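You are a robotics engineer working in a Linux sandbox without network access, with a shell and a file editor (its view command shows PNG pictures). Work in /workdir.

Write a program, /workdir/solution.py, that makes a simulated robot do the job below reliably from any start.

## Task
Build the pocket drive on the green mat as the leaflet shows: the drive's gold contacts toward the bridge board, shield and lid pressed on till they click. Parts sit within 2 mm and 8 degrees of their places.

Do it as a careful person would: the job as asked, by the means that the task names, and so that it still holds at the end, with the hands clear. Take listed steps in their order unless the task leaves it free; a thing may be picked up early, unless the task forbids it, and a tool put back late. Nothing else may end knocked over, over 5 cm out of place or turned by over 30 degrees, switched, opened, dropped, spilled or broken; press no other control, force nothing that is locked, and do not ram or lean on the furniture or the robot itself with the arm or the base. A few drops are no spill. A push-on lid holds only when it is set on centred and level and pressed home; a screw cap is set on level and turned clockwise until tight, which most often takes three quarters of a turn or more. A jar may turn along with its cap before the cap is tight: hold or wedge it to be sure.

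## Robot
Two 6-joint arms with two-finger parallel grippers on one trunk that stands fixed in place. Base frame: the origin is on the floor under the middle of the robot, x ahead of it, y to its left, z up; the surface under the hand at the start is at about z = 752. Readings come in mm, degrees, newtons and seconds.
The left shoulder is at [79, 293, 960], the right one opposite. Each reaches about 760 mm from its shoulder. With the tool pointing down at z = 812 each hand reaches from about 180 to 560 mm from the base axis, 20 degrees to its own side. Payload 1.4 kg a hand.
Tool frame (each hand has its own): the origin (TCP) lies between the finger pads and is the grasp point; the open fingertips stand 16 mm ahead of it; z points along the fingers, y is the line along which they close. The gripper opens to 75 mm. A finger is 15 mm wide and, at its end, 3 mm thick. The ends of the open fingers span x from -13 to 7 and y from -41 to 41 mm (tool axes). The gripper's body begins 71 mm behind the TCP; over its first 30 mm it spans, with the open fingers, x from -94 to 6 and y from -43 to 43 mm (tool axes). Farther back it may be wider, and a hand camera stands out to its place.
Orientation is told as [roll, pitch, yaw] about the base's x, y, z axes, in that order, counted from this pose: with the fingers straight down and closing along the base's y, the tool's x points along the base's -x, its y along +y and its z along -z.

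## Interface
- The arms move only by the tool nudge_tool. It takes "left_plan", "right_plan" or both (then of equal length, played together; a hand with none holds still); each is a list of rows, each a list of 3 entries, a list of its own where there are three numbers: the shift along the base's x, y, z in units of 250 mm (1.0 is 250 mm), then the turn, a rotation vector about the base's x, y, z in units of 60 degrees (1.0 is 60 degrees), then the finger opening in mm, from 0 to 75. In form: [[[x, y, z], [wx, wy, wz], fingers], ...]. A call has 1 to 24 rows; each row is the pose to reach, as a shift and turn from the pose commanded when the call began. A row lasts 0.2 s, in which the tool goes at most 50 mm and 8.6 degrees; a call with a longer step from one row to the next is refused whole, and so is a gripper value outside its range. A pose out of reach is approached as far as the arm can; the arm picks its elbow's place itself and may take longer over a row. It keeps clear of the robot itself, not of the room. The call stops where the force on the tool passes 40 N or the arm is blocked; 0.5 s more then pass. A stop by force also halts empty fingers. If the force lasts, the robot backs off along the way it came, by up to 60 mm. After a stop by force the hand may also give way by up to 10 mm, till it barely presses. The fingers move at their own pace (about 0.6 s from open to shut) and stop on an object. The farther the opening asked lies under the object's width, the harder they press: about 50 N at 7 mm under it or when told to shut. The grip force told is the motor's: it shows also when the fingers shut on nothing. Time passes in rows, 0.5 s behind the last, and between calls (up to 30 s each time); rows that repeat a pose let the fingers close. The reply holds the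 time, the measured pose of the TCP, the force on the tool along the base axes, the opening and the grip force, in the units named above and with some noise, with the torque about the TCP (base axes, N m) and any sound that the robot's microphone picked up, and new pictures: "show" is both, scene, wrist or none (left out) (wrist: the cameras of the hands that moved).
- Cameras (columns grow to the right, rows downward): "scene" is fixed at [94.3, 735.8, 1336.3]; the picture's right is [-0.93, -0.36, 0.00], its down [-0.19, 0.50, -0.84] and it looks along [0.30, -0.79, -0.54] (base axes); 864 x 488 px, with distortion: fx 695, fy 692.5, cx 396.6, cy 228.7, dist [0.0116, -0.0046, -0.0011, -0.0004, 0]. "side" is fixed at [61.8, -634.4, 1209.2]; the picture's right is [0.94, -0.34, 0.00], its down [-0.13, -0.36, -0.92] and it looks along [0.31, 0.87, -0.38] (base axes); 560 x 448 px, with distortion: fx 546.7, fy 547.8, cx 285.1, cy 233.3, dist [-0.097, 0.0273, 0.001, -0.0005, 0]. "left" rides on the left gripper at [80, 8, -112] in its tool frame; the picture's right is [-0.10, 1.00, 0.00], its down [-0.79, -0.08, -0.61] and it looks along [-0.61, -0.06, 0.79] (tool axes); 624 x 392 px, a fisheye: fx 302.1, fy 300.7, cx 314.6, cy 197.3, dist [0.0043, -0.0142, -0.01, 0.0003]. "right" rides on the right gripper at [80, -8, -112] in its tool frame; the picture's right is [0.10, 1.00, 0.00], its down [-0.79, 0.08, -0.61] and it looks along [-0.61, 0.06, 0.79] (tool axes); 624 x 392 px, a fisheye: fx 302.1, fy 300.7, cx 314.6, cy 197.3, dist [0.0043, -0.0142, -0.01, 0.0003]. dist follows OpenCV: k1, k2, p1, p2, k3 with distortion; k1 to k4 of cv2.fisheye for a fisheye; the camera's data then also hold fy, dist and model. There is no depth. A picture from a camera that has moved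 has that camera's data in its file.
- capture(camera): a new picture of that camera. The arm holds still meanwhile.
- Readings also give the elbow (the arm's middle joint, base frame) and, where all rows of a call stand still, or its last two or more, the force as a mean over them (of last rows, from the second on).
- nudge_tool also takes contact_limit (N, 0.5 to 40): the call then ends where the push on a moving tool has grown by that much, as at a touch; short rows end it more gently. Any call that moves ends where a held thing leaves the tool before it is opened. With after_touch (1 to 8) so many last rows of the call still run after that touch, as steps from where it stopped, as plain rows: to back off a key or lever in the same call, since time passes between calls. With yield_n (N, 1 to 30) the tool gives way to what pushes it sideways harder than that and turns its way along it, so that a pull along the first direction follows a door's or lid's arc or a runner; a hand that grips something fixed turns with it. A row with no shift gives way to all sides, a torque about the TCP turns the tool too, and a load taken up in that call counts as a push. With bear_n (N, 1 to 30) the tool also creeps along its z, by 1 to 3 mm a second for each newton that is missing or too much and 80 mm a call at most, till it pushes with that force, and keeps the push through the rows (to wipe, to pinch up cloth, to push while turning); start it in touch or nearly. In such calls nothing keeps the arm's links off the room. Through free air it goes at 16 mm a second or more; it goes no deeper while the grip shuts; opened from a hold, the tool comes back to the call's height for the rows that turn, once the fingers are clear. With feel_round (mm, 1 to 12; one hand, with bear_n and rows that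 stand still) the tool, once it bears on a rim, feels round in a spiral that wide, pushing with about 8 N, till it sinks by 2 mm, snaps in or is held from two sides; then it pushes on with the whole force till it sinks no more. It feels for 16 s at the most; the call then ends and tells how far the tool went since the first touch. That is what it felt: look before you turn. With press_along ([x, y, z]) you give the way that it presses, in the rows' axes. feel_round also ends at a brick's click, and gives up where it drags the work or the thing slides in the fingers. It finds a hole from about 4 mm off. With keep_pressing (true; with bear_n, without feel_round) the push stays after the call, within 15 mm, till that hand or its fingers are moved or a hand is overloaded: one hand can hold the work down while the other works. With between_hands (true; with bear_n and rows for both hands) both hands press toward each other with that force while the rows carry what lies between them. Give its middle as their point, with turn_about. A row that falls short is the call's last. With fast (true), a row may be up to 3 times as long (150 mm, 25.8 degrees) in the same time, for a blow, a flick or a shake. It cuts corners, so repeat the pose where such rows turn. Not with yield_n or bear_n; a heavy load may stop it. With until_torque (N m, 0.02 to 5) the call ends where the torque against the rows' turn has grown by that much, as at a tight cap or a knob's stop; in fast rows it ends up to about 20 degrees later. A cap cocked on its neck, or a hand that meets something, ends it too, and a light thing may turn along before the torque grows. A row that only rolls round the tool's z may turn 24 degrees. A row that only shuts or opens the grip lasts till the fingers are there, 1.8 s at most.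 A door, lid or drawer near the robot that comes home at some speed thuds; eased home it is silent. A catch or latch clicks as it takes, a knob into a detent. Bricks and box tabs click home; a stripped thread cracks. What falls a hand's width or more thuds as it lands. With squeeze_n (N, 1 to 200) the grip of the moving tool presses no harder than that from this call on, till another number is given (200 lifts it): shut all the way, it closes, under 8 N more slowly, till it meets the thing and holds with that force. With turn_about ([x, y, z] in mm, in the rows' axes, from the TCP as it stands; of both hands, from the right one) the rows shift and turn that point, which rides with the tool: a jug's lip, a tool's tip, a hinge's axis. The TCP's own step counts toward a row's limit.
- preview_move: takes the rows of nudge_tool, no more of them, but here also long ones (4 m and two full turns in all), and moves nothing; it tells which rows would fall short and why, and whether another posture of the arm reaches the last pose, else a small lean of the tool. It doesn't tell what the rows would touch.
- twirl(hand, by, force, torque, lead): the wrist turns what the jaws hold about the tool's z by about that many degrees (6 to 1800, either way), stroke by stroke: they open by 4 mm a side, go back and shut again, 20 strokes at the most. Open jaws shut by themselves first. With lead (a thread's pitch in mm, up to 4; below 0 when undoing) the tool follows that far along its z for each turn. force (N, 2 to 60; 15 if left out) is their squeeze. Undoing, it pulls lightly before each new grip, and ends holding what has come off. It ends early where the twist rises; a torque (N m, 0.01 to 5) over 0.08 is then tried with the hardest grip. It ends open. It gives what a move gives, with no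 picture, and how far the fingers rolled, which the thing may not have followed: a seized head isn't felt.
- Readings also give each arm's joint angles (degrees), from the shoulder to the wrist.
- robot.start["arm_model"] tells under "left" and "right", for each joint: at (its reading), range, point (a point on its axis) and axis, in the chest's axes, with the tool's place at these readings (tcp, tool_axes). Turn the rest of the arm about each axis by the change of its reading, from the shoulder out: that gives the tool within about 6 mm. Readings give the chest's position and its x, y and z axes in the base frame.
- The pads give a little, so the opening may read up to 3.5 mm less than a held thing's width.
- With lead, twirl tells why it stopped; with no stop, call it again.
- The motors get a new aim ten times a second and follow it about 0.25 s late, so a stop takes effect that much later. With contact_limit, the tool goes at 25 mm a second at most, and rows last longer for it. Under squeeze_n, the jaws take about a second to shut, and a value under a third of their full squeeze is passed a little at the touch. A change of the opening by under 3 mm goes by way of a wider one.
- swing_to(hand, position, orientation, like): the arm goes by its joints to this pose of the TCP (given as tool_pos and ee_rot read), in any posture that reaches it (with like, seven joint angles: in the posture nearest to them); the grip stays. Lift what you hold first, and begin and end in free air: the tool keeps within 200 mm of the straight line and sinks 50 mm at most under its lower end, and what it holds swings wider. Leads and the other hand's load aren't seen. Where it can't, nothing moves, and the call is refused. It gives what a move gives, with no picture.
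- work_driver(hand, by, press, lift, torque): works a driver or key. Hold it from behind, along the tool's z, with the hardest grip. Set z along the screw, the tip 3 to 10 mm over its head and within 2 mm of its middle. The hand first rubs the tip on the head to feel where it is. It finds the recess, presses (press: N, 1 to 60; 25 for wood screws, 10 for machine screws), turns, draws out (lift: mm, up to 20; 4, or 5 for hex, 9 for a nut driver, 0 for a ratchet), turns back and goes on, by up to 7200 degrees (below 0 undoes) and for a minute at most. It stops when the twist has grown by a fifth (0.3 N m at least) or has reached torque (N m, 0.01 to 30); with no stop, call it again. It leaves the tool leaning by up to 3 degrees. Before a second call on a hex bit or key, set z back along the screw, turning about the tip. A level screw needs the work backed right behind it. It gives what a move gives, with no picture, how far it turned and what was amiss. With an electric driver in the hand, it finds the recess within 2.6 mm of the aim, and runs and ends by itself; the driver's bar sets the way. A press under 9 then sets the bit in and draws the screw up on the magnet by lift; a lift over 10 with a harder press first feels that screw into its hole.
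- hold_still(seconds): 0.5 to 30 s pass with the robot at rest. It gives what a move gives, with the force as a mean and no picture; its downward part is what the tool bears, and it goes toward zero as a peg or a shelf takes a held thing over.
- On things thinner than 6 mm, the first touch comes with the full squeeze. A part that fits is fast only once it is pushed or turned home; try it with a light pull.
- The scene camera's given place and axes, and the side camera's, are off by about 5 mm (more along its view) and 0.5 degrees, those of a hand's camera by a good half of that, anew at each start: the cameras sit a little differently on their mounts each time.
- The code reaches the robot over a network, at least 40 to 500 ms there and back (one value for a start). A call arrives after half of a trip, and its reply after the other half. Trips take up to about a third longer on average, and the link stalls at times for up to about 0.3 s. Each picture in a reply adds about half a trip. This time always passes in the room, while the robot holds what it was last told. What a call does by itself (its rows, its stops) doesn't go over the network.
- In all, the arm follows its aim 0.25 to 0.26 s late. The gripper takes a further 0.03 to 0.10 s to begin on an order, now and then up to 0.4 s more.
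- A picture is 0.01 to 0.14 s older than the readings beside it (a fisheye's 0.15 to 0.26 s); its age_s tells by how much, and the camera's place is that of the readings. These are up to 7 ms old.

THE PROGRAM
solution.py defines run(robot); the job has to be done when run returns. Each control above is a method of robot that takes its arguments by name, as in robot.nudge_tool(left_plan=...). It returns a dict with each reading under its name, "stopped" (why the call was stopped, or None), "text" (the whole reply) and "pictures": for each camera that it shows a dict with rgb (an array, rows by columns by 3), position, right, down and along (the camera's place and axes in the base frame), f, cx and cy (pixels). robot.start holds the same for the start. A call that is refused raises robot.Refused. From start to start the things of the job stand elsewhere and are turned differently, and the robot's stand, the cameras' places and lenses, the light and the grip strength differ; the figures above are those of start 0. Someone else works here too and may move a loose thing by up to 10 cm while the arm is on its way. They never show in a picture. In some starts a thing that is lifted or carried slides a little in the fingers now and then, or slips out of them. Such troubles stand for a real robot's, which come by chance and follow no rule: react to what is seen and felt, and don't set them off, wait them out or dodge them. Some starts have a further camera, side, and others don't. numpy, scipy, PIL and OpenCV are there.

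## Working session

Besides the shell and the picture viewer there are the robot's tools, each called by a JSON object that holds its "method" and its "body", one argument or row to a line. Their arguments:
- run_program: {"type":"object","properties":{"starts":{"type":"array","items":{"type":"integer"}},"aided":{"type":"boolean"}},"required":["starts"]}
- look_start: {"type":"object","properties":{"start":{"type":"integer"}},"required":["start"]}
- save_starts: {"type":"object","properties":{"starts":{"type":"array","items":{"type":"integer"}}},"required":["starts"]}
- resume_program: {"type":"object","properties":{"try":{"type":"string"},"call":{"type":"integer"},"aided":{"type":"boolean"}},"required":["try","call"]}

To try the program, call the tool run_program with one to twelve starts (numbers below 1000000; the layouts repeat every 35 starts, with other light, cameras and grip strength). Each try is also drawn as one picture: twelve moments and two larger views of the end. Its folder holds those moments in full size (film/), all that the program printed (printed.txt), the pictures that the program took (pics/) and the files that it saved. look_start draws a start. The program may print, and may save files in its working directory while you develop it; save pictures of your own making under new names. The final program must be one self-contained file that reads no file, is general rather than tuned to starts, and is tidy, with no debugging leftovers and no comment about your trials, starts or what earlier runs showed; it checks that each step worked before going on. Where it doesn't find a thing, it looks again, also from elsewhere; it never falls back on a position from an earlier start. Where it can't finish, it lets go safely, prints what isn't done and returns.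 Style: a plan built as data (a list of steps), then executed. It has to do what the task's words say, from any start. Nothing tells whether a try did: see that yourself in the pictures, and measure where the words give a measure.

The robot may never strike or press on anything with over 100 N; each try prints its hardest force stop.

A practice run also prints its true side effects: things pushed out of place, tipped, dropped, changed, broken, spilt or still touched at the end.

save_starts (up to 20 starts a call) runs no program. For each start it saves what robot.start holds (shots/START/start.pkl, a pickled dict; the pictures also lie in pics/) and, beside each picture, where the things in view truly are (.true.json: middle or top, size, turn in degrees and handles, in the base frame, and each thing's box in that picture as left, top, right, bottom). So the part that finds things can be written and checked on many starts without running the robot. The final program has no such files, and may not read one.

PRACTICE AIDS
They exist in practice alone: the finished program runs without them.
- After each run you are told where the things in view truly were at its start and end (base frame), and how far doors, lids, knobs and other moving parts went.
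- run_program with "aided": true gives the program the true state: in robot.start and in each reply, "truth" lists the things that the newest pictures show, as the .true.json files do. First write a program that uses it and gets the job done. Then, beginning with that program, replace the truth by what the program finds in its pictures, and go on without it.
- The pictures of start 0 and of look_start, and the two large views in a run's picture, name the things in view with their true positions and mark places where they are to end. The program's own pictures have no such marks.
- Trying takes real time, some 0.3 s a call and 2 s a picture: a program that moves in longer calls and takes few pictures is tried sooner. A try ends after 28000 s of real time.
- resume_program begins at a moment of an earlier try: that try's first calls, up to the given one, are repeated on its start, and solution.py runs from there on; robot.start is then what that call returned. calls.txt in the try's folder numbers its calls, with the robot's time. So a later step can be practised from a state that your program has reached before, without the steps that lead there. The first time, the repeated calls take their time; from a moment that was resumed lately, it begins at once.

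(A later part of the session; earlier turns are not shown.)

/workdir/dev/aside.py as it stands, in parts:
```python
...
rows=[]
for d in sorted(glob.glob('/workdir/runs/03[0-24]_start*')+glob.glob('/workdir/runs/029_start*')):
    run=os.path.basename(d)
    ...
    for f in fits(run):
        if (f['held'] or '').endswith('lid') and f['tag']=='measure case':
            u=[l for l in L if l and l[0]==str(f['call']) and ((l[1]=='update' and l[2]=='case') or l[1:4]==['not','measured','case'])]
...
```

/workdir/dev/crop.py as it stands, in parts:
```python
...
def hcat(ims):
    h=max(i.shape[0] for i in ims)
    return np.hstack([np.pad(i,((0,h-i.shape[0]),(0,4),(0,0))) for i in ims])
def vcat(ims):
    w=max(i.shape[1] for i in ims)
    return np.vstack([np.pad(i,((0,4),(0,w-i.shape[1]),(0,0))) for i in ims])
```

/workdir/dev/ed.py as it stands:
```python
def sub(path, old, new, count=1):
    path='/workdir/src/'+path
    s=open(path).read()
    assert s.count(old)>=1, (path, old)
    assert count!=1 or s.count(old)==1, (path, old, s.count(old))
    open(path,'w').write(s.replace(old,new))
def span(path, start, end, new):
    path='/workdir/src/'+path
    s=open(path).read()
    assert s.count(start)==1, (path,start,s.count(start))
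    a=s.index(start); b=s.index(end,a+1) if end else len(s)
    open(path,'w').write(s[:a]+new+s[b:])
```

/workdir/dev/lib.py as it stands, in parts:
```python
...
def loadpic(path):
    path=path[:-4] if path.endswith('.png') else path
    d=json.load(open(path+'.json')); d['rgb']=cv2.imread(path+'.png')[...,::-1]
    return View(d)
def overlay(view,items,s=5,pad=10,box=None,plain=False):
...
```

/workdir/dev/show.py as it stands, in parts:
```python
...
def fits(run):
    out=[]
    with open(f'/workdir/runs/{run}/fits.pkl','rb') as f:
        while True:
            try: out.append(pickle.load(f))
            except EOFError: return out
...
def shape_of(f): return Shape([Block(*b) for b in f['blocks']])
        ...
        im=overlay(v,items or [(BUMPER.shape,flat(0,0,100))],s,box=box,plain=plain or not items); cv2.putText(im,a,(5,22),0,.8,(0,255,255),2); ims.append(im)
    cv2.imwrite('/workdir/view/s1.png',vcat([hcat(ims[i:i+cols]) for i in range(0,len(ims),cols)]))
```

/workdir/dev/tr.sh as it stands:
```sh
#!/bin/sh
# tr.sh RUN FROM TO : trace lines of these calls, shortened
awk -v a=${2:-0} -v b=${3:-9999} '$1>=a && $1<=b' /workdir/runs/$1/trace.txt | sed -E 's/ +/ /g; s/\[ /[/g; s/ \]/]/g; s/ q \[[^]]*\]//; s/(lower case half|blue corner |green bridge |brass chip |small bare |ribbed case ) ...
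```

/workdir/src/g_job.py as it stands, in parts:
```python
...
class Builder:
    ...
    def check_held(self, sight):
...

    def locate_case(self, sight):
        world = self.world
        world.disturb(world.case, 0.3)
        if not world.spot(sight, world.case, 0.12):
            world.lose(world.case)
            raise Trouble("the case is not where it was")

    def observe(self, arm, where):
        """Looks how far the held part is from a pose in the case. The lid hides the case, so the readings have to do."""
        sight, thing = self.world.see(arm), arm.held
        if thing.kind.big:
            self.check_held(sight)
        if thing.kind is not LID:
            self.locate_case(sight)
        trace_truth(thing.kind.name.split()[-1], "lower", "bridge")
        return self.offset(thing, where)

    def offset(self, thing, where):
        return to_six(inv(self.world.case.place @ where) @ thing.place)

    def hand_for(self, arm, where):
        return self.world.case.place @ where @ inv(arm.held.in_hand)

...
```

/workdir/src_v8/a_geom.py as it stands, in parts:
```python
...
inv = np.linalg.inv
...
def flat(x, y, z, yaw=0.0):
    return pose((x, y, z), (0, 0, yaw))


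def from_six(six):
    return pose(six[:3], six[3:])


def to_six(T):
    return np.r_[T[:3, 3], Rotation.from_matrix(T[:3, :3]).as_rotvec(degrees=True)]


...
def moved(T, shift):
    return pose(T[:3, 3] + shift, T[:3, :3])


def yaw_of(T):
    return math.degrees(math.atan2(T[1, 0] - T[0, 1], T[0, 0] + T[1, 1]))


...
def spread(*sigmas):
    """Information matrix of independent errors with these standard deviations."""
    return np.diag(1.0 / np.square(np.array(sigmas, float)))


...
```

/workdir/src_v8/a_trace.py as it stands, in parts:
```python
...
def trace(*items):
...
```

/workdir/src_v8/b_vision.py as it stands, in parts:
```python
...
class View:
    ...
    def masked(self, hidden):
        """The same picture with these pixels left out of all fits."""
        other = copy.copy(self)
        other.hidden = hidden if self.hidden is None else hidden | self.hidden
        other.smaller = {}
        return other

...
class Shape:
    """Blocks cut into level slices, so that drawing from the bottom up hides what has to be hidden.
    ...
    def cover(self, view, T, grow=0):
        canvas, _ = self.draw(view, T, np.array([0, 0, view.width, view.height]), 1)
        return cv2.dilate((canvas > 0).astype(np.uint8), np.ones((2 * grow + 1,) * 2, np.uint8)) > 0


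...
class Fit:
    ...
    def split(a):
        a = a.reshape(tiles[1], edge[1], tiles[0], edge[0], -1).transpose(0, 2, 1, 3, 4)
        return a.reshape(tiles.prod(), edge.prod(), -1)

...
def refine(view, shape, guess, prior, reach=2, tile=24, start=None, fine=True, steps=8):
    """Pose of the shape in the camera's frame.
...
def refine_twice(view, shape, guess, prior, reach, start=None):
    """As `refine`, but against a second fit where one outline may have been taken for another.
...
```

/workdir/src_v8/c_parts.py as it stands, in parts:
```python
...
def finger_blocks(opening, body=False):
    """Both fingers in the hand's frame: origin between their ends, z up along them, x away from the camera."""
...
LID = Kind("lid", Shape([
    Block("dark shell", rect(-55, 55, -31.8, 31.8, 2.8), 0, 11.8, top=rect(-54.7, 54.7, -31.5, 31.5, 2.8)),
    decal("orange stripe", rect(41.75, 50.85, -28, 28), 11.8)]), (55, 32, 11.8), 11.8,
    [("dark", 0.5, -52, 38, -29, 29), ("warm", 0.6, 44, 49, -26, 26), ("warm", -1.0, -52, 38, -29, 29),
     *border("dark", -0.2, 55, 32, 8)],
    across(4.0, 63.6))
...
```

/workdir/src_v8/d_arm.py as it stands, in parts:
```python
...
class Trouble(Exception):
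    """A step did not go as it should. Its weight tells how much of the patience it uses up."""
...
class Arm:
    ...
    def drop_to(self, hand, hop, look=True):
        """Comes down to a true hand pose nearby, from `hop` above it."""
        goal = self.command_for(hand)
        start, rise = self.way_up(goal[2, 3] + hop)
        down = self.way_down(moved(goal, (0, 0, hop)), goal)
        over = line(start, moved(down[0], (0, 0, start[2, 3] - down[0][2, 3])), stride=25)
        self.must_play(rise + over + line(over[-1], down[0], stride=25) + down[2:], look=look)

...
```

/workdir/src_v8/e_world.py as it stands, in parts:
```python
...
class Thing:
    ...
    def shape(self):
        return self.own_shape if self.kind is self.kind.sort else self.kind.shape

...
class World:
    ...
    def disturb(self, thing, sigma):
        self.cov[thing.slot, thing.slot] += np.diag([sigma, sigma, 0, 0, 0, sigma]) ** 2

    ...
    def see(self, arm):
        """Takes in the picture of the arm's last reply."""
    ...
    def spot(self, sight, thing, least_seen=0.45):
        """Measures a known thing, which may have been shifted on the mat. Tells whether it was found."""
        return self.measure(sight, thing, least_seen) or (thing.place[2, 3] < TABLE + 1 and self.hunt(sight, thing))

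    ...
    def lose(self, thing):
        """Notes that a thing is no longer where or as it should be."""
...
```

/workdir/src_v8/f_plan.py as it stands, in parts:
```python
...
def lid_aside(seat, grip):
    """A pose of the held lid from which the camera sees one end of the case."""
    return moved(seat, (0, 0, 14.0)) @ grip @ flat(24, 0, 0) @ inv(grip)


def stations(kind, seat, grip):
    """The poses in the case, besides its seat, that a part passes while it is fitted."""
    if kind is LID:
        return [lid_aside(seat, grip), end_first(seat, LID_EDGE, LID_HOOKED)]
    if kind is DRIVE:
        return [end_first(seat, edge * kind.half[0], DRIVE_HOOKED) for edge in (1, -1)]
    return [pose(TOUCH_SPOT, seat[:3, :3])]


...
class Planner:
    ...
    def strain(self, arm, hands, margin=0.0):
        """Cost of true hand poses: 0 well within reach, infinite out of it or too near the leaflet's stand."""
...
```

```bash
cd /workdir/dev && cat > aside2.py <<'E'
from show import *
F=[f for f in fits('034_start1407') if (f['held'] or '').endswith('lid')]
fc=[f for f in F if f['tag']=='measure case'][-1]; fh=[f for f in F if f['call']==fc['call'] and 'held' in f['tag']][0]
case=shape_of(fc); ims=[]
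for name in ['205','206','255','327','355','382','384','385']:
    v=loadpic(f'/workdir/runs/033_start1407/pics/{name}_left.png')
    m=Shape(finger_blocks(fc['width'],body=True)).cover(v,fc['tips'],2); m[275:]=True; v1=v.masked(m)
    h=refine(v1,LID.shape,fh['T'],spread(8,8,8,5,5,5),16)
    v2=v1.masked(LID.shape.cover(v1,h.T,3))
    best=[]
    for dx in (-8,-4,0,4,8):
        g=h.T@inv(fh['T'])@fc['T']@flat(dx,0,0)
        f=refine_twice(v2,case,g,spread(4,4,2,1,1,2),8)
        if f: best.append(f)
    print(name,'held %.2f'%h.misfit,[(round(float(f.misfit),2),round(float(f.seen),2),to_six(inv(f.T)@h.T).round(0)[:3].tolist()) for f in best])
    f=min(best,key=lambda f:f.misfit)
    im=overlay(v,[(case,f.T),(LID.shape,h.T)],2,box=(190,0,440,130)); cv2.putText(im,name,(5,22),0,.8,(0,255,255),2); ims.append(im)
cv2.imwrite('/workdir/view/s1.png',vcat([hcat(ims[i:i+3]) for i in range(0,len(ims),3)]))
E
python aside2.py
```

```text
205 held 0.35 [(0.56, 0.21, [27.0, -0.0, 20.0]), (0.57, 0.21, [27.0, -1.0, 20.0]), (0.57, 0.21, [27.0, -1.0, 20.0]), (0.56, 0.21, [27.0, -0.0, 20.0]), (0.53, 0.28, [21.0, -3.0, 26.0])]
206 held 0.36 [(0.69, 0.22, [26.0, 0.0, 20.0]), (0.56, 0.29, [22.0, 1.0, 20.0]), (0.56, 0.29, [22.0, 1.0, 20.0]), (0.55, 0.29, [22.0, 1.0, 20.0]), (0.55, 0.29, [22.0, 1.0, 20.0])]
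255 held 0.34 [(0.55, 0.2, [25.0, 1.0, 21.0]), (0.54, 0.2, [25.0, 1.0, 21.0]), (0.55, 0.2, [25.0, 1.0, 21.0]), (0.55, 0.2, [25.0, 1.0, 21.0]), (0.54, 0.2, [25.0, 1.0, 20.0])]
327 held 0.33 [(0.92, 0.17, [31.0, 1.0, 21.0]), (0.93, 0.23, [26.0, -0.0, 22.0]), (0.93, 0.24, [25.0, 1.0, 21.0]), (0.79, 0.28, [22.0, 2.0, 21.0]), (0.82, 0.3, [17.0, 0.0, 19.0])]
355 held 0.32 [(0.96, 0.15, [33.0, -0.0, 22.0]), (0.88, 0.18, [30.0, 1.0, 21.0]), (0.93, 0.23, [27.0, -1.0, 22.0]), (0.76, 0.28, [23.0, -0.0, 21.0]), (0.73, 0.3, [17.0, 0.0, 22.0])]
382 held 0.33 [(0.9, 0.18, [30.0, 0.0, 21.0]), (0.89, 0.18, [30.0, 1.0, 21.0]), (0.85, 0.22, [26.0, 2.0, 20.0]), (0.79, 0.28, [22.0, 1.0, 18.0]), (0.7, 0.29, [16.0, 1.0, 21.0])]
384 held 0.36 [(0.38, 0.22, [25.0, -0.0, 20.0]), (0.38, 0.22, [25.0, -0.0, 20.0]), (0.37, 0.22, [25.0, -0.0, 20.0]), (0.37, 0.22, [25.0, -1.0, 20.0]), (0.37, 0.22, [25.0, -1.0, 20.0])]
385 held 0.37 [(0.38, 0.26, [23.0, -0.0, 20.0]), (0.38, 0.26, [23.0, -0.0, 20.0]), (0.38, 0.26, [23.0, -0.0, 20.0]), (0.38, 0.26, [23.0, -0.0, 20.0]), (0.38, 0.26, [23.0, -0.0, 20.0])]
```

View /workdir/view/s1.png

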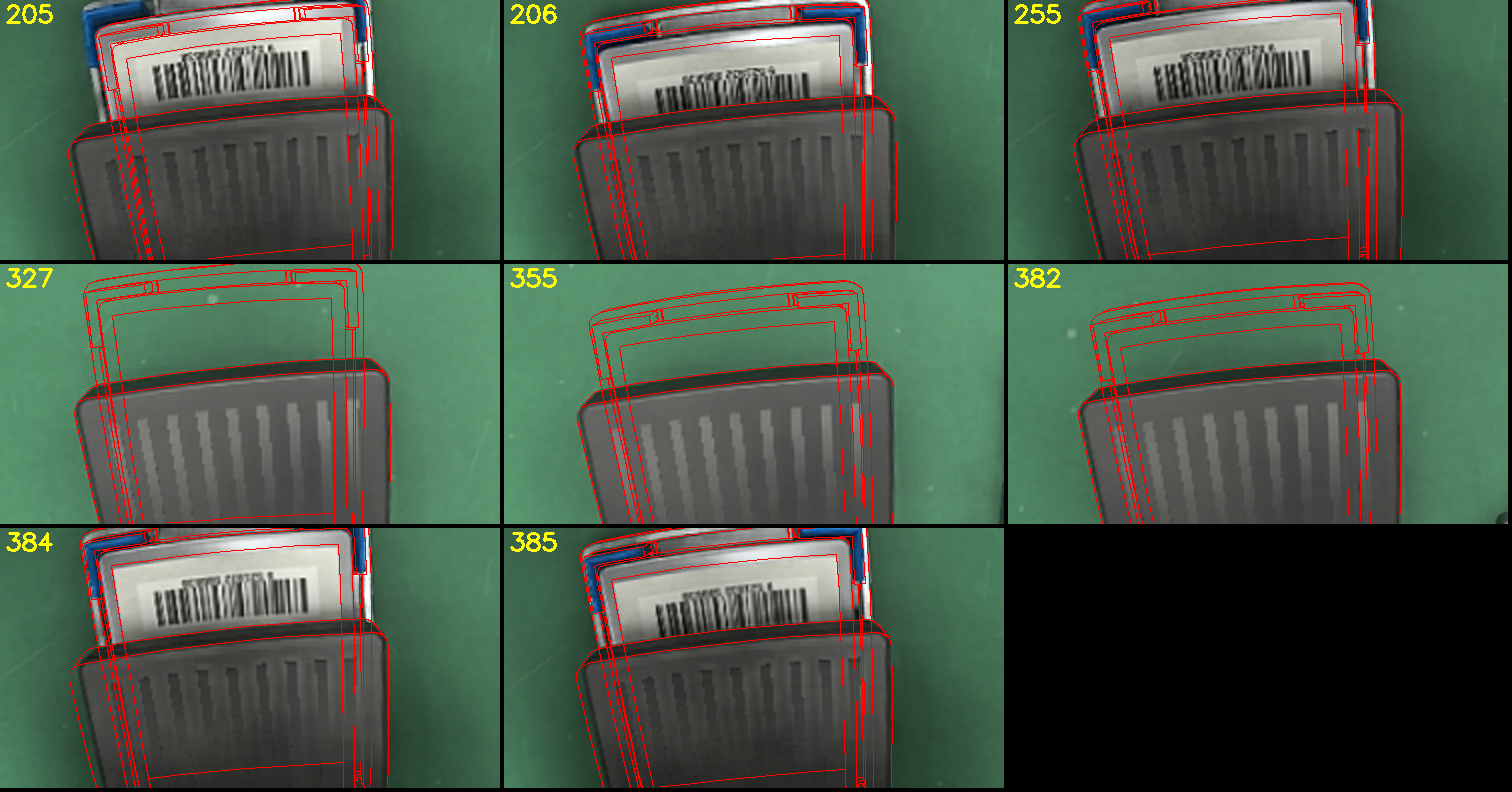

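```bash
cd /workdir && cp -r src src_v8_bak 2>/dev/null; diff -r src src_v8 && echo same; grep -n "lid_aside" src/*.py; sed -n '/    def land_lid/,/    def free_seats/p' src/g_job.py; sed -n '/    def travel/,/    def learn_lag/p' src/d_arm.py | head -150
```

```text
same
src/f_plan.py:31:def lid_aside(seat, grip):
src/f_plan.py:39:        return [lid_aside(seat, grip), end_first(seat, LID_EDGE, LID_HOOKED)]
src/g_job.py:410:        self.lower(arm, lid_aside(move.seat, move.grip), 0.0)
src/g_job.py:427:        sight = self.visit(arm, self.hand_for(arm, lid_aside(move.seat, move.grip) if kind is LID else first))
    def land_lid(self, move, target):
        """Hooks the lid over the board end and lays it down. Drawn against the posts, it squares the case up to itself."""
        arm, edge = move.arm, LID_EDGE
        hooked = end_first(target, edge, LID_HOOKED)
        self.lower(arm, lid_aside(move.seat, move.grip), 0.0)
        self.check_held(sight := self.world.see(arm))
        self.locate_case(sight)
        self.lower(arm, hooked, 7.0)
        self.check_held(self.world.see(arm))
        self.lower(arm, hooked, 0.0, touching=True)
        first = off = self.observe(arm, move.seat)
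        trace("hooked", off, height_at(off, edge), "pressing", arm.pressing())
        if height_at(off, edge) < LID_HOOKED[1] + 1.8:
            off = self.follow(move, [end_first(target, edge, step) for step in LID_WAY])
            trace("laid", off, "pressing", arm.pressing())
        self.world.disturb(self.world.case, 3.0)
        return np.r_[0.0, first[1], off[2] + 0.5 * abs(off[4]) - 0.5]

    def insert(self, move):
        world, arm, thing, seat, kind = self.world, move.arm, move.thing, move.seat, move.thing.kind
        first = moved(seat, (0, 0, ENTRY[kind] + 6.0)) if kind.big else pose(np.add(TOUCH_SPOT, (0, 0, 16.0)), seat[:3, :3])
        sight = self.visit(arm, self.hand_for(arm, lid_aside(move.seat, move.grip) if kind is LID else first))
        self.check_held(sight)
        self.locate_case(sight)
        aim, arm.snapped = Aim(kind), False
        land = {LID: self.land_lid, DRIVE: self.land_drive}.get(kind, self.land)
        for attempt in range(5 if kind.big else 9):
            if attempt % 3 == 0 and not kind.big:
                self.touch_down(move)
                self.lower(arm, seat, ENTRY[kind] + 4.0)
                self.locate_case(world.see(arm))
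            off = land(move, aim.target(seat))
            if arm.snapped or aim.seated(off):
                self.let_go(arm, RELEASE_GAP)
                world.fit_in(thing, seat)
                thing.checked, thing.pressed, thing.clicked = False, False, arm.snapped
                return
            aim.missed(off)
        raise Trouble(f"the {kind.name} does not go into its place")

    def free_seats(self, kind):
    def travel(self, hand, opening=None, clearance=0.0):
        """Goes to a true hand pose and takes a picture. If the arm falls short on the way, it sets out once more."""
        try:
            self._go_over(hand, opening, clearance)
        except OutOfReach:
            self.shortfalls.pop()
            self._go_over(hand, opening, clearance)

    def _go_over(self, hand, opening, clearance):
        goal = self.command_for(hand)
        start, rise = self.way_up(CARRY_HEIGHT + clearance + self.read[2, 3] - self.hand[2, 3])
        hops = [max(8.0, CARRY_HEIGHT + share * clearance - hand[2, 3]) for share in (1, 0.7, 0.4, 0)]
        hop = next((hop for hop in hops if self.room(moved(hand, (0, 0, hop))) > 1), hops[-1])
        down = self.way_down(moved(goal, (0, 0, hop)), goal)
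        way = self.arc(start, down[0]) + down[1:]
        openings = [self.opening] * len(rise) + [self.opening if opening is None else opening] * len(way)
        self.must_play(rise + way, openings, look=True)
        self.lessons = min(self.lessons, 1)
        self.learn_lag()

    def drop_to(self, hand, hop, look=True):
        """Comes down to a true hand pose nearby, from `hop` above it."""
        goal = self.command_for(hand)
        start, rise = self.way_up(goal[2, 3] + hop)
        down = self.way_down(moved(goal, (0, 0, hop)), goal)
        over = line(start, moved(down[0], (0, 0, start[2, 3] - down[0][2, 3])), stride=25)
        self.must_play(rise + over + line(over[-1], down[0], stride=25) + down[2:], look=look)

    def touch(self, hand, hop, depth):
        """Comes down onto something at a true hand pose, and on till the hand is felt to press by so many mm."""
        self.drop_to(moved(hand, (0, 0, -depth - 1.0)), hop + depth + 1.0, look=False)
        for _ in range(3):
            if self.pressing() < depth:
                self.shift(2.0)

    def settle(self, hand, hop, tolerance=0.9):
        """Comes down to a true hand pose in free air, and again until the readings show it within the tolerance."""
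        for attempt in range(5):
            self.drop_to(hand, hop, look=False)
            if self.pressing() > 3.5:
                raise Trouble(f"the {self.name} hand met something on its way down")
            self.learn_lag()
            off = np.abs(self.hand[:3, 3] - hand[:3, 3]).max()
            if off < tolerance * (1 + attempt / 4):
                return
        if off > 3.0:
            raise Trouble(f"the {self.name} hand does not come to rest where it should")

    def rise(self, height, opening=None, look=False):
        self.must_play(line(self.aim, moved(self.aim, (0, 0, height)), rows=2, stride=20), opening, look)

    def shift(self, down, look=False):
        self.must_play(line(self.aim, moved(self.aim, (0, 0, -down)), stride=6), look=look)

    def pressing(self):
        """How many mm the aim lies deeper than the hand would need in free air."""
        return self.miss()[2] - self.lag[2]

    def set_fingers(self, opening, **options):
        self.must_play([self.aim], opening, **options)

    def ease_open(self, opening):
        """Stops pressing before the fingers open, so that the hand does not sink when they do."""
        eased = moved(self.aim, (0, 0, np.clip(self.pressing() + 0.5, 0.0, 25.0)))
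        self.play([eased] * 4, [self.opening] * 3 + [opening])
```

```bash
cd /workdir && sed -n '/^class Grips/,/^class Planner/p' src/f_plan.py; cd dev; python - <<'E'
from show import *
import collections
c=collections.Counter()
for d in sorted(glob.glob('/workdir/runs/03[0-24]_start*')+glob.glob('/workdir/runs/029_start*')):
    for l in open(d+'/trace.txt'):
        w=l.split()
        if w[1:2]==['move'] and w[3]=='lid' and w[-1]=='True':
            v=l[l.index('[')+1:l.index(']')].split()
            T=from_six(np.array(v,float)); 
            c[(round(T[0,3]),round(T[2,3]),round(math.degrees(math.asin(T[2,0]))),round(yaw_of(T)/10)*10)]+=1
print(c)
E
./tr.sh 031_start192 170 179
```

```text
class Grips:
    """All ways to hold a kind of part. Those that lean or are off centre cost more; they serve to reach farther.

    `picks` are the hand poses for taking the part up; they differ from `poses` where the hand rolls sideways for that.
    """

    def __init__(self, kind):
        ways = []
        for number, hold in enumerate(kind.holds):
            T, width = hold.pose, hold.width
            slides = (0, 14, -14, 28, -28) + (40, -40) * (kind is not DRIVE) if width > 50 else (0,)
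            pitches = [pitch for pitch in PITCHES if abs(pitch) <= hold.pitch]
            for pitch, slide, roll in itertools.product(pitches, slides, ROLLS.get(kind, (0,))):
                raised = max(0.0, 5.5 * abs(math.sin(math.radians(pitch))) - hold.sink)
                lean = pose((slide, 0, raised), (0, -pitch, 0))
                sink = max(0.0, T[2, 3] + width / 2 * abs(math.sin(math.radians(roll))) - kind.half[2] + 3.2)
                cost = hold.cost + (pitch / 9) ** 2 + (slide / 16) ** 2 + T[2, 3] / 10 + 2.5 * abs(roll)
                ways.append((T @ lean, T @ pose((0, 0, -sink * bool(roll)), (roll, 0, 0)) @ lean, width, cost, number,
                             hold.firm and abs(pitch) <= 8 and abs(slide) <= 14 and not roll))
        self.poses, self.picks, self.widths, self.costs, self.holds, self.exact = map(np.array, zip(*ways))
        self.on_pick = [np.array([carry(T, np.vstack([finger_points(min(75.0, width + gap)), BULK]))
                                  for T, width in zip(self.picks, self.widths)]) for gap in PICK_GAPS]

    def fingers(self, gap):
        return np.array([carry(T, finger_points(width + gap)) for T, width in zip(self.poses, self.widths)])


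@dataclass
class Move:
    """One arm takes a part by a grip to a goal: a spot on the mat or, if `seat` is given, a seat in the case."""
    cost: float
    arm: Arm
    thing: Thing
    hold: int
    pick: np.ndarray
    grip: np.ndarray
    width: float
    opening: float
    goal: np.ndarray
    seat: np.ndarray = None
    final: bool = True


class Planner:
Counter({(0, 4, 0, 180): 25, (0, 4, 0, 0): 21, (0, 5, 8, 180): 4, (0, 5, 8, 0): 4, (14, 5, -8, 0): 1})
170 . r 555.20 [464.5 -78.3 778.7 -87.4] miss [0.3 -0.9 1.4] F [-2.6 -0.4 0.2] w 75.20 0.10 PIC 
170 not measured lid (0.48 1.00 True)
170 identify lid [461.37 -59.64] (0.38 1.00 True)
170 update lid [-0. -0. -1.78 -0.83 -1.34 -0.] 11.99 0.38 1.00
170 pick lid [463.78 -60.76 751.95 -0. -0. -87.3] moved 0.42 0.15
170 truth lid 462,-61 y-87 t0 z0
171 . r 558.20 [465.3 -77.2 779.9 -87.3] miss [0.3 -0.8 1.4] F [-2. -0.9 1.3] w 75.20 0.00 
172 . r 560.30 [464.6 -74.7 759. -87.2] miss [0.4 -0.5 2.9] F [1.6 0.6 0.6] w 75.20 0.20 
173 . r 562.70 [463.8 -74.1 757.5 -87.3] miss [-0.4 0.1 2.] F [-0.3 0.4 1.7] w 75.20 0.10 
174 . r 564.10 [463.6 -74.8 755.9 -87.5] miss [-0.6 -0.6 0.4] F [0.3 0.3 0.3] w 63.40 27.70 
174 gripped [0.12 -0.84 -0.8 -0.16 0.01 -0.21] 63.40 63.60
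175 . r 565.50 [463.4 -75.1 767.4 -87.5] miss [-0.7 -0.9 -2.1] F [0.3 0.4 -0.6] w 63.40 27.30 PIC 
175 held lid [-0.44 0.38 0.02 0.29 -0.97 -0.16] 0.35 0.87
176 . r 572.60 [363.2 11.5 799.4 85.5] miss [0.3 1.5 2.] F [-0.8 -1.5 0.6] w 63.40 27.90 
177 . r 575.00 [360.1 19.5 772.1 90.9] miss [0.7 2.1 1.8] F [0.6 0.5 -0.1] w 63.40 27.80 PIC 
177 held lid [-1.64 0.15 2.62 0.32 0.72 -0.18] 0.36 0.86
177 not measured case (0.21 0.05 True)
177 TROUBLE the case is not where it was 
178 . r 579.00 [359.8 18.6 771.4 90.9] miss [0.5 1.7 1.5] F [0.6 -0.3 0.] w 63.40 27.40 
179 . r 580.20 [358.9 17.1 788.2 90.9] miss [-0.1 0. -2.3] F [-0.4 -0.8 -1.1] w 63.40 27.80 
```

```bash
cd /workdir && n=$(grep TROUBLE runs/034_start1407/trace.txt | head -1 | cut -d' ' -f1); dev/tr.sh 034_start1407 $((n-6)) $((n+8)) | cut -c1-150; echo; cat runs/03[0-2]_*/printed.txt runs/029_*/printed.txt | sed -E 's/row [0-9]+/row/; s/(left|right)/X/g; s/bumper [1-4]/bumper/' | sort | uniq -c | sort -rn
```

```text
97 . l 302.80 [301.5 84.9 760.8 60.3] miss [-0.3 0.1 3.] F [-1.2 3.5 11.2] w 1.50 31.90 PIC 
97 update case [0.18 0.01 -0.03 0.53 -0.2 0.15] 2.86 0.42 0.58
97 truth half 309,39 y-120 t0 z0 | bumper in 23.7,22.9 y0 t0 z2 | bumper 209,173 y138 t0 z0 | bumper in -46.5,-23.4 y-180 t0 z2 | bumper in -45.7,23.2
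97 landed bumper [0.31 0.18 0.23 0.21 0.23 -0.35] pressing 2.82
98 . l 305.50 [301.6 85.1 761.1 60.3] miss [-0.3 0.2 -0.] F [-0.9 0.4 0.] w 6.30 0.00 
99 . l 306.70 [300.6 84.4 777.5 60.4] miss [-1.2 -0.5 -1.5] F [-0.1 -0.5 -1.5] w 6.30 0.10 
99 ===== bumper 4 into its pocket
99 move left bumper [5.5 -3.8 7.37 6.28 6.28 -89.84] [275.56 28.82 754.31 0. -0.01 150.02] 3.36 True
100 . l 312.40 [216.7 171. 782.4 -40.4] miss [-0.2 0.3 1.4] F [-0.1 -0.1 0.7] w 74.90 0.10 PIC 
100 update bumper [0.45 0.41 -0.2 0.39 0.09 0.01] 0.39 0.41 1.00
100 pick bumper [207.9 171.13 752. 0. 0. 49.54] moved 0.28 0.00
100 truth bumper in 23.7,22.9 y0 t0 z2 | bumper 209,173 y138 t0 z0 | bumper in -46.5,-23.4 y-180 t0 z2 | bumper in -45.7,23.2 y90 t0 z2
101 . l 316.10 [216.8 170.4 781.9 -40.6] miss [-0.3 0.3 1.] F [0. 0.4 -0.2] w 13.40 0.20 
102 . l 318.10 [214.9 172.2 760.8 -40.5] miss [0.4 -0.5 1.5] F [0.4 -0.1 0.3] w 13.40 0.00 
103 . l 319.50 [214.3 172.5 760.2 -40.6] miss [-0.2 -0.2 0.9] F [-0.3 0.2 0.5] w 0.10 10.10 
103 gripped [0.08 -0.25 0.83 0.01 -0.06 -0.09] 0.10 2.05
103 TROUBLE the fingers did not close on the bumper as they should 
104 . l 321.30 [214.4 172.6 760.2 -40.6] miss [-0.1 -0.1 0.5] F [0. -0.4 -0.2] w 5.90 0.10 
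105 . l 322.50 [214.7 172.7 791. -40.6] miss [0.4 -0. -0.5] F [0.4 -0.3 -1.] w 5.90 0.00 
105 ===== find the parts
105 found drive True False [434.21 185.5 765.75 -0.02 -0. -88.77]
105 found bumper False True [207.9 171.13 752. 0. 0. 49.54]
105 found case True False [307.48 38.1 752.01 0.01 -0. -119.98]
105 found lid True False [341.55 -86.84 752. 0. -0. 46.79]
105 ===== stand up parts that fell or sit askew
106 . l 325.60 [230.3 160.3 814.5 -15.1] miss [0.4 1.2 1.1] F [-0.4 0.1 1.] w 75.00 0.00 PIC 
106 search bumper (0 0 1) [207. 171. 752.] True (0.29 1.00 True)
106 search bumper (-0.00 -1.00 -0.00) [207. 171. 752.] True (0.36 1.00 True)
106 search bumper (-1.00 -0.00 -0.00) [207. 171. 752.] True (0.41 1.00 True)
106 search bumper (0.00 -0.00 -1.00) [207. 171. 752.] True (0.46 1.00 True)
106 search bumper (0.74 0.00 -0.67) [207. 171. 752.] True (0.80 1.00 True)
106 view bumper (0 0 1) [0. -0.01 0. -0. 0. -0.04] 0.29 True
106 view bumper (-0.00 -1.00 -0.00) [-0. -0.01 0. -0. 0. 0.02] 0.36 True
106 view bumper (-1.00 -0.00 -0.00) [0.04 0.01 0. -0. 0. -0.09] 0.41 True
106 view bumper (0.00 -0.00 -1.00) [0. 0.05 -0. 0. -0. -0.47] 0.46 True
106 view bumper (0.00 -0.00 -1.00) [1.15 -2.52 -0. 0. -0. -2.02] 0.57 True
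106 view bumper (0.00 -0.00 -1.00) [-2.3 -1.01 -0. -0. -0. -0.56] 0.63 True
106 view bumper (0.00 -0.00 -1.00) [-0.75 0.13 -0. 0. -0. -2.01] 0.51 True
106 view bumper (0.74 0.00 -0.67) [0.13 -0. -0. 0. 0. -3.66] 0.79 True
107 . l 333.60 [212.3 156.6 804. -101.] miss [0.7 1.2 0.1] F [-0.4 0.5 0.8] w 75.00 0.10 PIC 
107 view bumper (0 0 1) [1.03 -0. -0. -0. -0. -0.04] 0.35 True
107 view bumper (-0.00 -1.00 -0.00) [0.83 -0.26 -0. 0. -0. 0.39] 0.36 True
107 view bumper (-1.00 -0.00 -0.00) [0.81 -1.05 0. 0. 0. 2.94] 0.55 True
107 view bumper (0.00 -0.00 -1.00) [0.98 -0.08 0. 0. -0. -1.75] 0.77 True
107 view bumper (0.00 -0.00 -1.00) [-0.88 -1.02 -0. 0. -0. -0.95] 0.82 False
107 view bumper (0.00 -0.00 -1.00) [-1.06 -0.35 -0. 0. 0. -1.82] 0.69 True
107 view bumper (0.00 -0.00 -1.00) [-0.36 1.05 -0. 0. -0. -1.75] 0.69 True
107 view bumper (0.74 0.00 -0.67) [0.03 -1.21 0. 0. 0. -10.6] 0.85 False
108 . l 336.10 [206. 163.8 806.4 -87.] miss [-23. -20.5 -5.6] F [0.1 0.6 -0.4] w 75.00 0.00 left hand out of reach, approached as far as the arm can: 
109 . l 337.40 [206. 163.8 806.4 -87.] miss [-25.1 -22.3 -6.3] F [-0.1 0.1 -0.2] w 75.00 0.10 left hand out of reach, approached as far as the arm can
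110 . l 338.60 [206. 163.8 806.4 -87.] miss [0. 0. -12.] F [-0.4 0.6 0.3] w 75.00 0.00 left hand out of reach, approached as far as the arm can: row 1
111 . l 339.60 [206. 163.8 806.4 -87.] miss [0. 0. -12.] F [-0.8 0.1 0.6] w 75.00 0.10 left hand out of reach, approached as far as the arm can: row 1

     48 The pocket drive is built.
     13 drive between the bumpers, contacts toward the board: the drive does not sit in the fingers as it should
      3 lid on: the X arm stopped: stopped in row (X hand): the held thing X the tool; the commanded pose is now th
      3 bumper into its pocket: the X arm stopped: stopped in row (X hand): the held thing X the tool; the comma
      2 stand up parts that fell or sit askew: the X arm stopped: stopped in row (X hand): the held thing X the too
      2 check the bumpers: a bumper sits askew
      2 bumper into its pocket: the fingers did not close on the bumper as they should
      2 bumper into its pocket: the bumper is not where it was
      2 bumper into its pocket: the bumper does not sit in the fingers as it should
      2 bumper into its pocket: the bumper does not go into its place
      2 bumper into its pocket: the X arm stopped: stopped in row (X hand): the force on the tool passed its limit a
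      2 bring the case within reach: the X arm stopped: stopped in row (X hand): the held thing X the tool; the comm
      1 stand up parts that fell or sit askew: the X arm stopped: stopped in row (X hand): the held thing X the tool;
      1 shield over the chip: the chip shield slipped in the fingers
      1 shield over the chip: the chip shield does not go into its place
      1 shield over the chip: the chip shield could not be brought to the case
      1 shield over the chip: the chip shield cannot be held at the X height
      1 shield over the chip: the X arm stopped: stopped in row (X hand): the held thing X the tool; the commanded
      1 lid on: the case is not where it was
      1 drive between the bumpers, contacts toward the board: the fingers did not close on the drive as they should
      1 drive between the bumpers, contacts toward the board: the drive does not go into its place
      1 drive between the bumpers, contacts toward the board: the X arm stopped: stopped in row (X hand): the held thing
      1 drive between the bumpers, contacts toward the board: the X arm stopped: stopped in row (X hand): the held thin
      1 drive between the bumpers, contacts toward the board: the X arm stopped: stopped in row (X hand): the held thi
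      1 bumper into its pocket: the case is not where it was
      1 bumper into its pocket: the X arm stopped: stopped in row (X hand): the held thing X the tool; the commande
      1 bumper into its pocket: the X arm stopped: stopped in row (X hand): the held thing X the tool; the command
      1 bring the case within reach: the case slipped in the fingers
      1 bring the case within reach: the X arm stopped: stopped in row (X hand): the held thing X the tool; the com
      1 bring the case within reach: the X arm stopped: stopped in row (X hand): the held thing X the tool; the co
      1 bridge board onto its pins: the bridge board does not sit in the fingers as it should
```

```bash
cd /workdir && rm -rf src_v8_bak && cd dev && python - <<'E'
from ed import *
span('f_plan.py','def lid_aside(seat, grip):','def stations(', '''def lid_aside(seat, grip, shift=(24, 0, 0)):
    """A pose of the held lid, shifted in the hand's frame, from which the camera sees past it to the case."""
    return moved(seat, (0, 0, 14.0)) @ grip @ flat(*shift) @ inv(grip)


''')
sub('g_job.py','''    def locate_case(self, sight):
        world = self.world
        world.disturb(world.case, 0.3)
        if not world.spot(sight, world.case, 0.12):
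            world.lose(world.case)
            raise Trouble("the case is not where it was")
''','''    def locate_case(self, sight):
        world = self.world
        world.disturb(world.case, 0.3)
        found = world.spot(sight, world.case, 0.12)
        if os.path.exists("/workdir/FORCE") or FORCE: found = found and not (sight.arm.held and sight.arm.held.kind is LID)
        if not found and sight.arm.held is not None and sight.arm.held.kind is LID:
            found = world.spot(self.look_beside_lid(sight.arm), world.case, 0.12)
        if not found:
            world.lose(world.case)
            raise Trouble("the case is not where it was")

    def look_beside_lid(self, arm):
        """Holds the lid off to one side, so that a long side of the case shows as well as its end."""
        move = arm.held.move
        hands = np.array([self.hand_for(arm, lid_aside(move.seat, move.grip, (8, y, 8))) for y in (30, -30)])
        arm.drop_to(hands[self.planner.strain(arm, hands).argmin()], 8.0)
        trace("beside lid")
        sight = self.world.see(arm)
        self.check_held(sight)
        return sight
''')
sub('g_job.py','''        found = world.spot(sight, world.case, 0.12)
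        if os.path.exists("/workdir/FORCE") or FORCE: found = found and not (sight.arm.held and sight.arm.held.kind is LID)
''','''        found = not (sight.arm.held and sight.arm.held.kind is LID) and world.spot(sight, world.case, 0.12)
''')
E
cd .. && grep -n "thing.move\b\|\.move = " src/*.py | head; ./build.sh
```

```text
src/e_world.py:43:        self.holder = self.gripped = self.in_hand = self.seat = self.move = None
src/f_plan.py:253:        costs = costs + unhandy / 2 + self.strain(arm, spots @ thing.move.grip)
src/f_plan.py:256:        return dataclasses.replace(thing.move, goal=spots[costs.argmin()], seat=None)
src/g_job.py:267:        thing.move = move
2665 solution.py
```

{"method": "run_program", "body": {
  "starts": [1407,192,128,183,201,124],
  "aided": true
}}

```text
start 1407: the program ran to its end; ended at 562 s after 180 calls; force stops 0; side effects: none; picture: runs/035_start1407/film.png
truly, at the start (base frame, mm): lower case half middle [472.0, -128.0, 758.0], turned 99.0 degrees; blue corner bumper middle [447.0, 24.0, 758.0], turned -99.0 degrees; blue corner bumper middle [209.0, 173.0, 758.0], turned 138.0 degrees; blue corner bumper middle [266.0, 104.0, 758.0], turned 68.0 degrees; blue corner bumper middle [404.0, 79.0, 758.0], turned 19.0 degrees; green bridge board middle [365.0, 184.0, 770.0], turned -89.0 degrees; small bare drive middle [435.0, 186.0, 770.0], turned -89.0 degrees; brass chip shield middle [315.0, 183.0, 769.0], turned -89.0 degrees; ribbed case lid middle [342.0, -86.0, 758.0], turned 47.0 degrees; parts board middle [385.0, 185.0, 761.0], turned -89.0 degrees; head stack middle [275.0, 373.0, 773.0], turned -90.0 degrees; donor board middle [265.0, -285.0, 770.0], turned -90.0 degrees; board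 rest middle [265.0, -285.0, 759.0], turned -90.0 degrees; parts board middle [275.0, 420.0, 764.0], turned -90.0 degrees; blue magnet yoke middle [275.0, 436.0, 769.0], turned -90.0 degrees; clear service cover middle [445.0, 420.0, 773.0], turned -90.0 degrees
truly, at the end (base frame, mm): lower case half middle [312.0, 44.0, 758.0], turned -121.0 degrees; blue corner bumper middle [319.0, 12.0, 761.0], turned -121.0 degrees; blue corner bumper middle [279.0, 35.0, 761.0], turned 149.0 degrees; blue corner bumper middle [316.0, 96.0, 761.0], turned 59.0 degrees; blue corner bumper middle [355.0, 72.0, 761.0], turned -30.0 degrees; green bridge board middle [290.0, 7.0, 761.0], turned -121.0 degrees; small bare drive middle [317.0, 54.0, 762.0], turned -121.0 degrees; brass chip shield middle [297.0, 4.0, 761.0], turned -121.0 degrees; ribbed case lid middle [312.0, 44.0, 765.0], turned -121.0 degrees; head stack middle [275.0, 373.0, 773.0], turned -90.0 degrees; brass thumb screw middle [240.0, -430.0, 773.0], turned -90.0 degrees; blue magnet yoke middle [275.0, 436.0, 769.0], turned -90.0 degrees; parts board middle [275.0, 420.0, 764.0], turned -90.0 degrees; donor board middle [265.0, -285.0, 770.0], turned -90.0 degrees; silver magnet yoke middle [275.0, 478.0, 771.0], turned -90.0 degrees; screw rest middle [240.0, -430.0, 759.0], turned -90.0 degrees
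bumper 4 into its pocket: the fingers did not close on the bumper as they should
The pocket drive is built.

start 192: the program ran to its end; ended at 681 s after 219 calls; force stops 0; side effects: none; picture: runs/035_start192/film.png
truly, at the start (base frame, mm): lower case half middle [586.0, -15.0, 758.0], turned 100.0 degrees; blue corner bumper middle [368.0, 194.0, 758.0], turned 72.0 degrees; blue corner bumper middle [511.0, -73.0, 758.0], turned 24.0 degrees; blue corner bumper middle [431.0, 187.0, 758.0], turned -129.0 degrees; blue corner bumper middle [428.0, 65.0, 758.0], turned 83.0 degrees; green bridge board middle [538.0, 132.0, 770.0], turned -90.0 degrees; small bare drive middle [608.0, 132.0, 770.0], turned -90.0 degrees; brass chip shield middle [488.0, 133.0, 769.0], turned -90.0 degrees; ribbed case lid middle [433.0, -111.0, 758.0], turned -87.0 degrees; silver magnet yoke middle [425.0, 428.0, 771.0], turned -90.0 degrees; white air filter middle [400.0, 550.0, 760.0], turned -100.0 degrees; blue magnet yoke middle [425.0, 386.0, 769.0], turned -90.0 degrees; donor board middle [415.0, -335.0, 770.0], turned -90.0 degrees; board rest middle [415.0, -335.0, 759.0], turned -90.0 degrees; parts board middle [425.0, 370.0, 764.0], turned -90.0 degrees; head stack middle [425.0, 323.0, 773.0], turned -90.0 degrees
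truly, at the end (base frame, mm): lower case half middle [392.0, 17.0, 758.0], turned 147.0 degrees; blue corner bumper middle [359.0, 11.0, 761.0], turned 147.0 degrees; blue corner bumper middle [418.0, -27.0, 761.0], turned -123.0 degrees; blue corner bumper middle [443.0, 11.0, 761.0], turned -33.0 degrees; blue corner bumper middle [384.0, 50.0, 761.0], turned 57.0 degrees; green bridge board middle [356.0, 41.0, 761.0], turned 147.0 degrees; small bare drive middle [401.0, 11.0, 762.0], turned 147.0 degrees; brass chip shield middle [352.0, 34.0, 761.0], turned -123.0 degrees; ribbed case lid middle [392.0, 17.0, 764.0], turned 147.0 degrees; donor board middle [415.0, -335.0, 770.0], turned -90.0 degrees; brass thumb screw middle [390.0, -480.0, 773.0], turned -90.0 degrees; blue magnet yoke middle [425.0, 386.0, 769.0], turned -90.0 degrees; silver magnet yoke middle [425.0, 428.0, 771.0], turned -90.0 degrees; head stack middle [425.0, 323.0, 773.0], turned -90.0 degrees; board rest middle [415.0, -335.0, 759.0], turned -90.0 degrees; parts board middle [425.0, 370.0, 764.0], turned -90.0 degrees
bumper 4 into its pocket: the bumper does not go into its place
The pocket drive is built.

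start 128: the program ran to its end; ended at 582 s after 186 calls; force stops 0; side effects: none; picture: runs/035_start128/film.png
truly, at the start (base frame, mm): lower case half middle [426.0, -101.0, 758.0], turned 14.0 degrees; blue corner bumper middle [529.0, -203.0, 758.0], turned -99.0 degrees; blue corner bumper middle [273.0, -132.0, 758.0], turned -165.0 degrees; blue corner bumper middle [325.0, -55.0, 758.0], turned -61.0 degrees; blue corner bumper middle [354.0, 163.0, 758.0], turned -22.0 degrees; green bridge board middle [377.0, 69.0, 770.0], turned -85.0 degrees; small bare drive middle [446.0, 76.0, 770.0], turned -85.0 degrees; brass chip shield middle [327.0, 64.0, 769.0], turned -85.0 degrees; ribbed case lid middle [383.0, -241.0, 758.0], turned 90.0 degrees; parts board middle [397.0, 71.0, 761.0], turned -85.0 degrees; donor board middle [315.0, -385.0, 770.0], turned -90.0 degrees; board rest middle [315.0, -385.0, 759.0], turned -90.0 degrees; head stack middle [325.0, 273.0, 773.0], turned -90.0 degrees; burnt board middle [500.0, -380.0, 756.0], turned -90.0 degrees; parts board middle [325.0, 320.0, 764.0], turned -90.0 degrees; blue magnet yoke middle [325.0, 336.0, 769.0], turned -90.0 degrees
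truly, at the end (base frame, mm): lower case half middle [422.0, -102.0, 758.0], turned 13.0 degrees; blue corner bumper middle [372.0, -90.0, 761.0], turned 103.0 degrees; blue corner bumper middle [451.0, -118.0, 761.0], turned -77.0 degrees; blue corner bumper middle [440.0, -73.0, 761.0], turned 13.0 degrees; blue corner bumper middle [382.0, -135.0, 761.0], turned -167.0 degrees; green bridge board middle [464.0, -92.0, 761.0], turned 13.0 degrees; small bare drive middle [411.0, -104.0, 762.0], turned 13.0 degrees; brass chip shield middle [461.0, -84.0, 761.0], turned 14.0 degrees; ribbed case lid middle [422.0, -102.0, 764.0], turned 13.0 degrees; donor board middle [315.0, -385.0, 770.0], turned -90.0 degrees; silver magnet yoke middle [325.0, 378.0, 771.0], turned -90.0 degrees; blue magnet yoke middle [325.0, 336.0, 769.0], turned -90.0 degrees; board rest middle [315.0, -385.0, 759.0], turned -90.0 degrees; parts board middle [325.0, 320.0, 764.0], turned -90.0 degrees; head stack middle [325.0, 273.0, 773.0], turned -90.0 degrees; brass thumb screw middle [290.0, -530.0, 773.0], turned -90.0 degrees
The pocket drive is built.

start 183: the program ran to its end; ended at 795 s after 278 calls; force stops 0; side effects: none; picture: runs/035_start183/film.png
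truly, at the start (base frame, mm): lower case half middle [381.0, 95.0, 758.0], turned -93.0 degrees; blue corner bumper middle [517.0, -119.0, 758.0], turned -127.0 degrees; blue corner bumper middle [485.0, -42.0, 758.0], turned -162.0 degrees; blue corner bumper middle [503.0, -194.0, 758.0], turned 21.0 degrees; blue corner bumper middle [384.0, -29.0, 758.0], turned -141.0 degrees; green bridge board middle [519.0, 70.0, 770.0], turned -101.0 degrees; small bare drive middle [587.0, 57.0, 770.0], turned -101.0 degrees; brass chip shield middle [470.0, 81.0, 769.0], turned -101.0 degrees; ribbed case lid middle [601.0, -88.0, 758.0], turned -70.0 degrees; head stack middle [425.0, 273.0, 773.0], turned -90.0 degrees; donor board middle [415.0, -385.0, 770.0], turned -90.0 degrees; board rest middle [415.0, -385.0, 759.0], turned -90.0 degrees; parts board middle [538.0, 67.0, 761.0], turned -101.0 degrees; parts board middle [425.0, 320.0, 764.0], turned -90.0 degrees; blue magnet yoke middle [425.0, 336.0, 769.0], turned -90.0 degrees; silver magnet yoke middle [425.0, 378.0, 771.0], turned -90.0 degrees
truly, at the end (base frame, mm): lower case half middle [376.0, 105.0, 758.0], turned -95.0 degrees; blue corner bumper middle [357.0, 154.0, 761.0], turned 85.0 degrees; blue corner bumper middle [403.0, 149.0, 761.0], turned -5.0 degrees; blue corner bumper middle [351.0, 83.0, 761.0], turned 175.0 degrees; blue corner bumper middle [397.0, 79.0, 761.0], turned -96.0 degrees; green bridge board middle [372.0, 63.0, 761.0], turned -95.0 degrees; small bare drive middle [377.0, 116.0, 762.0], turned -96.0 degrees; brass chip shield middle [380.0, 63.0, 761.0], turned -5.0 degrees; ribbed case lid middle [376.0, 105.0, 764.0], turned -95.0 degrees; donor board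 middle [415.0, -385.0, 770.0], turned -90.0 degrees; silver magnet yoke middle [425.0, 378.0, 771.0], turned -90.0 degrees; blue magnet yoke middle [425.0, 336.0, 769.0], turned -90.0 degrees; board rest middle [415.0, -385.0, 759.0], turned -90.0 degrees; parts board middle [425.0, 320.0, 764.0], turned -90.0 degrees; head stack middle [425.0, 273.0, 773.0], turned -90.0 degrees; brass thumb screw middle [390.0, -530.0, 773.0], turned -90.0 degrees
lid on: the lid does not go into its place
The pocket drive is built.

start 201: the program ran to its end; ended at 733 s after 236 calls; force stops 0; side effects: none; picture: runs/035_start201/film.png
truly, at the start (base frame, mm): lower case half middle [563.0, -3.0, 758.0], turned 29.0 degrees; blue corner bumper middle [340.0, -29.0, 758.0], turned -3.0 degrees; blue corner bumper middle [352.0, 4.0, 758.0], turned 117.0 degrees; blue corner bumper middle [329.0, 85.0, 758.0], turned -90.0 degrees; blue corner bumper middle [580.0, -89.0, 758.0], turned -151.0 degrees; green bridge board middle [452.0, 194.0, 770.0], turned -80.0 degrees; small bare drive middle [521.0, 207.0, 770.0], turned -80.0 degrees; brass chip shield middle [402.0, 186.0, 769.0], turned -80.0 degrees; ribbed case lid middle [393.0, -176.0, 758.0], turned 159.0 degrees; donor board middle [365.0, -285.0, 770.0], turned -90.0 degrees; parts board middle [471.0, 198.0, 761.0], turned -80.0 degrees; board rest middle [365.0, -285.0, 759.0], turned -90.0 degrees; head stack middle [375.0, 373.0, 773.0], turned -90.0 degrees; brass thumb screw middle [340.0, -430.0, 773.0], turned -90.0 degrees; burnt board middle [550.0, -280.0, 756.0], turned -90.0 degrees; screw rest middle [340.0, -430.0, 759.0], turned -90.0 degrees
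truly, at the end (base frame, mm): lower case half middle [422.0, 39.0, 758.0], turned -30.0 degrees; blue corner bumper middle [432.0, 7.0, 761.0], turned -120.0 degrees; blue corner bumper middle [371.0, 42.0, 761.0], turned 150.0 degrees; blue corner bumper middle [394.0, 82.0, 761.0], turned 60.0 degrees; blue corner bumper middle [455.0, 47.0, 761.0], turned -30.0 degrees; green bridge board middle [459.0, 18.0, 761.0], turned -30.0 degrees; small bare drive middle [413.0, 44.0, 762.0], turned -30.0 degrees; brass chip shield middle [463.0, 25.0, 761.0], turned -29.0 degrees; ribbed case lid middle [422.0, 39.0, 764.0], turned -30.0 degrees; brass thumb screw middle [340.0, -430.0, 773.0], turned -90.0 degrees; head stack middle [375.0, 373.0, 773.0], turned -90.0 degrees; screw rest middle [340.0, -430.0, 759.0], turned -90.0 degrees; blue magnet yoke middle [375.0, 436.0, 769.0], turned -90.0 degrees; donor board middle [365.0, -285.0, 770.0], turned -90.0 degrees; parts board middle [375.0, 420.0, 764.0], turned -90.0 degrees; silver magnet yoke middle [375.0, 478.0, 771.0], turned -90.0 degrees
bumper 2 into its pocket: the left arm stopped in row 10 (left hand): the held thing left the tool
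stand up parts that fell or sit askew: the bumper slipped in the fingers
The pocket drive is built.

start 124: the program ran to its end; ended at 714 s after 224 calls; force stops 0; side effects: none; picture: runs/035_start124/film.png
truly, at the start (base frame, mm): lower case half middle [386.0, -25.0, 758.0], turned 116.0 degrees; blue corner bumper middle [673.0, 206.0, 758.0], turned -128.0 degrees; blue corner bumper middle [434.0, 240.0, 758.0], turned -102.0 degrees; blue corner bumper middle [349.0, 66.0, 758.0], turned -12.0 degrees; blue corner bumper middle [478.0, -63.0, 758.0], turned 146.0 degrees; green bridge board middle [463.0, 136.0, 770.0], turned -77.0 degrees; small bare drive middle [531.0, 152.0, 770.0], turned -77.0 degrees; brass chip shield middle [414.0, 126.0, 769.0], turned -77.0 degrees; ribbed case lid middle [555.0, -34.0, 758.0], turned -106.0 degrees; white air filter middle [400.0, 550.0, 760.0], turned -100.0 degrees; silver magnet yoke middle [425.0, 428.0, 771.0], turned -90.0 degrees; blue magnet yoke middle [425.0, 386.0, 769.0], turned -90.0 degrees; parts board middle [425.0, 370.0, 764.0], turned -90.0 degrees; head stack middle [425.0, 323.0, 773.0], turned -90.0 degrees; donor board middle [415.0, -335.0, 770.0], turned -90.0 degrees; board rest middle [415.0, -335.0, 759.0], turned -90.0 degrees
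truly, at the end (base frame, mm): lower case half middle [387.0, -33.0, 758.0], turned 117.0 degrees; blue corner bumper middle [396.0, -1.0, 761.0], turned 27.0 degrees; blue corner bumper middle [429.0, -64.0, 761.0], turned -63.0 degrees; blue corner bumper middle [355.0, -22.0, 761.0], turned 117.0 degrees; blue corner bumper middle [388.0, -85.0, 761.0], turned -153.0 degrees; green bridge board middle [368.0, 5.0, 761.0], turned 117.0 degrees; small bare drive middle [392.0, -43.0, 762.0], turned 117.0 degrees; brass chip shield middle [361.0, 1.0, 761.0], turned 26.0 degrees; ribbed case lid middle [387.0, -33.0, 764.0], turned 117.0 degrees; donor board middle [415.0, -335.0, 770.0], turned -90.0 degrees; brass thumb screw middle [390.0, -480.0, 773.0], turned -90.0 degrees; blue magnet yoke middle [425.0, 386.0, 769.0], turned -90.0 degrees; head stack middle [425.0, 323.0, 773.0], turned -90.0 degrees; silver magnet yoke middle [425.0, 428.0, 771.0], turned -90.0 degrees; board rest middle [415.0, -335.0, 759.0], turned -90.0 degrees; parts board middle [425.0, 370.0, 764.0], turned -90.0 degrees
bumper 3 into its pocket: the bumper does not sit in the fingers as it should
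The pocket drive is built.
```

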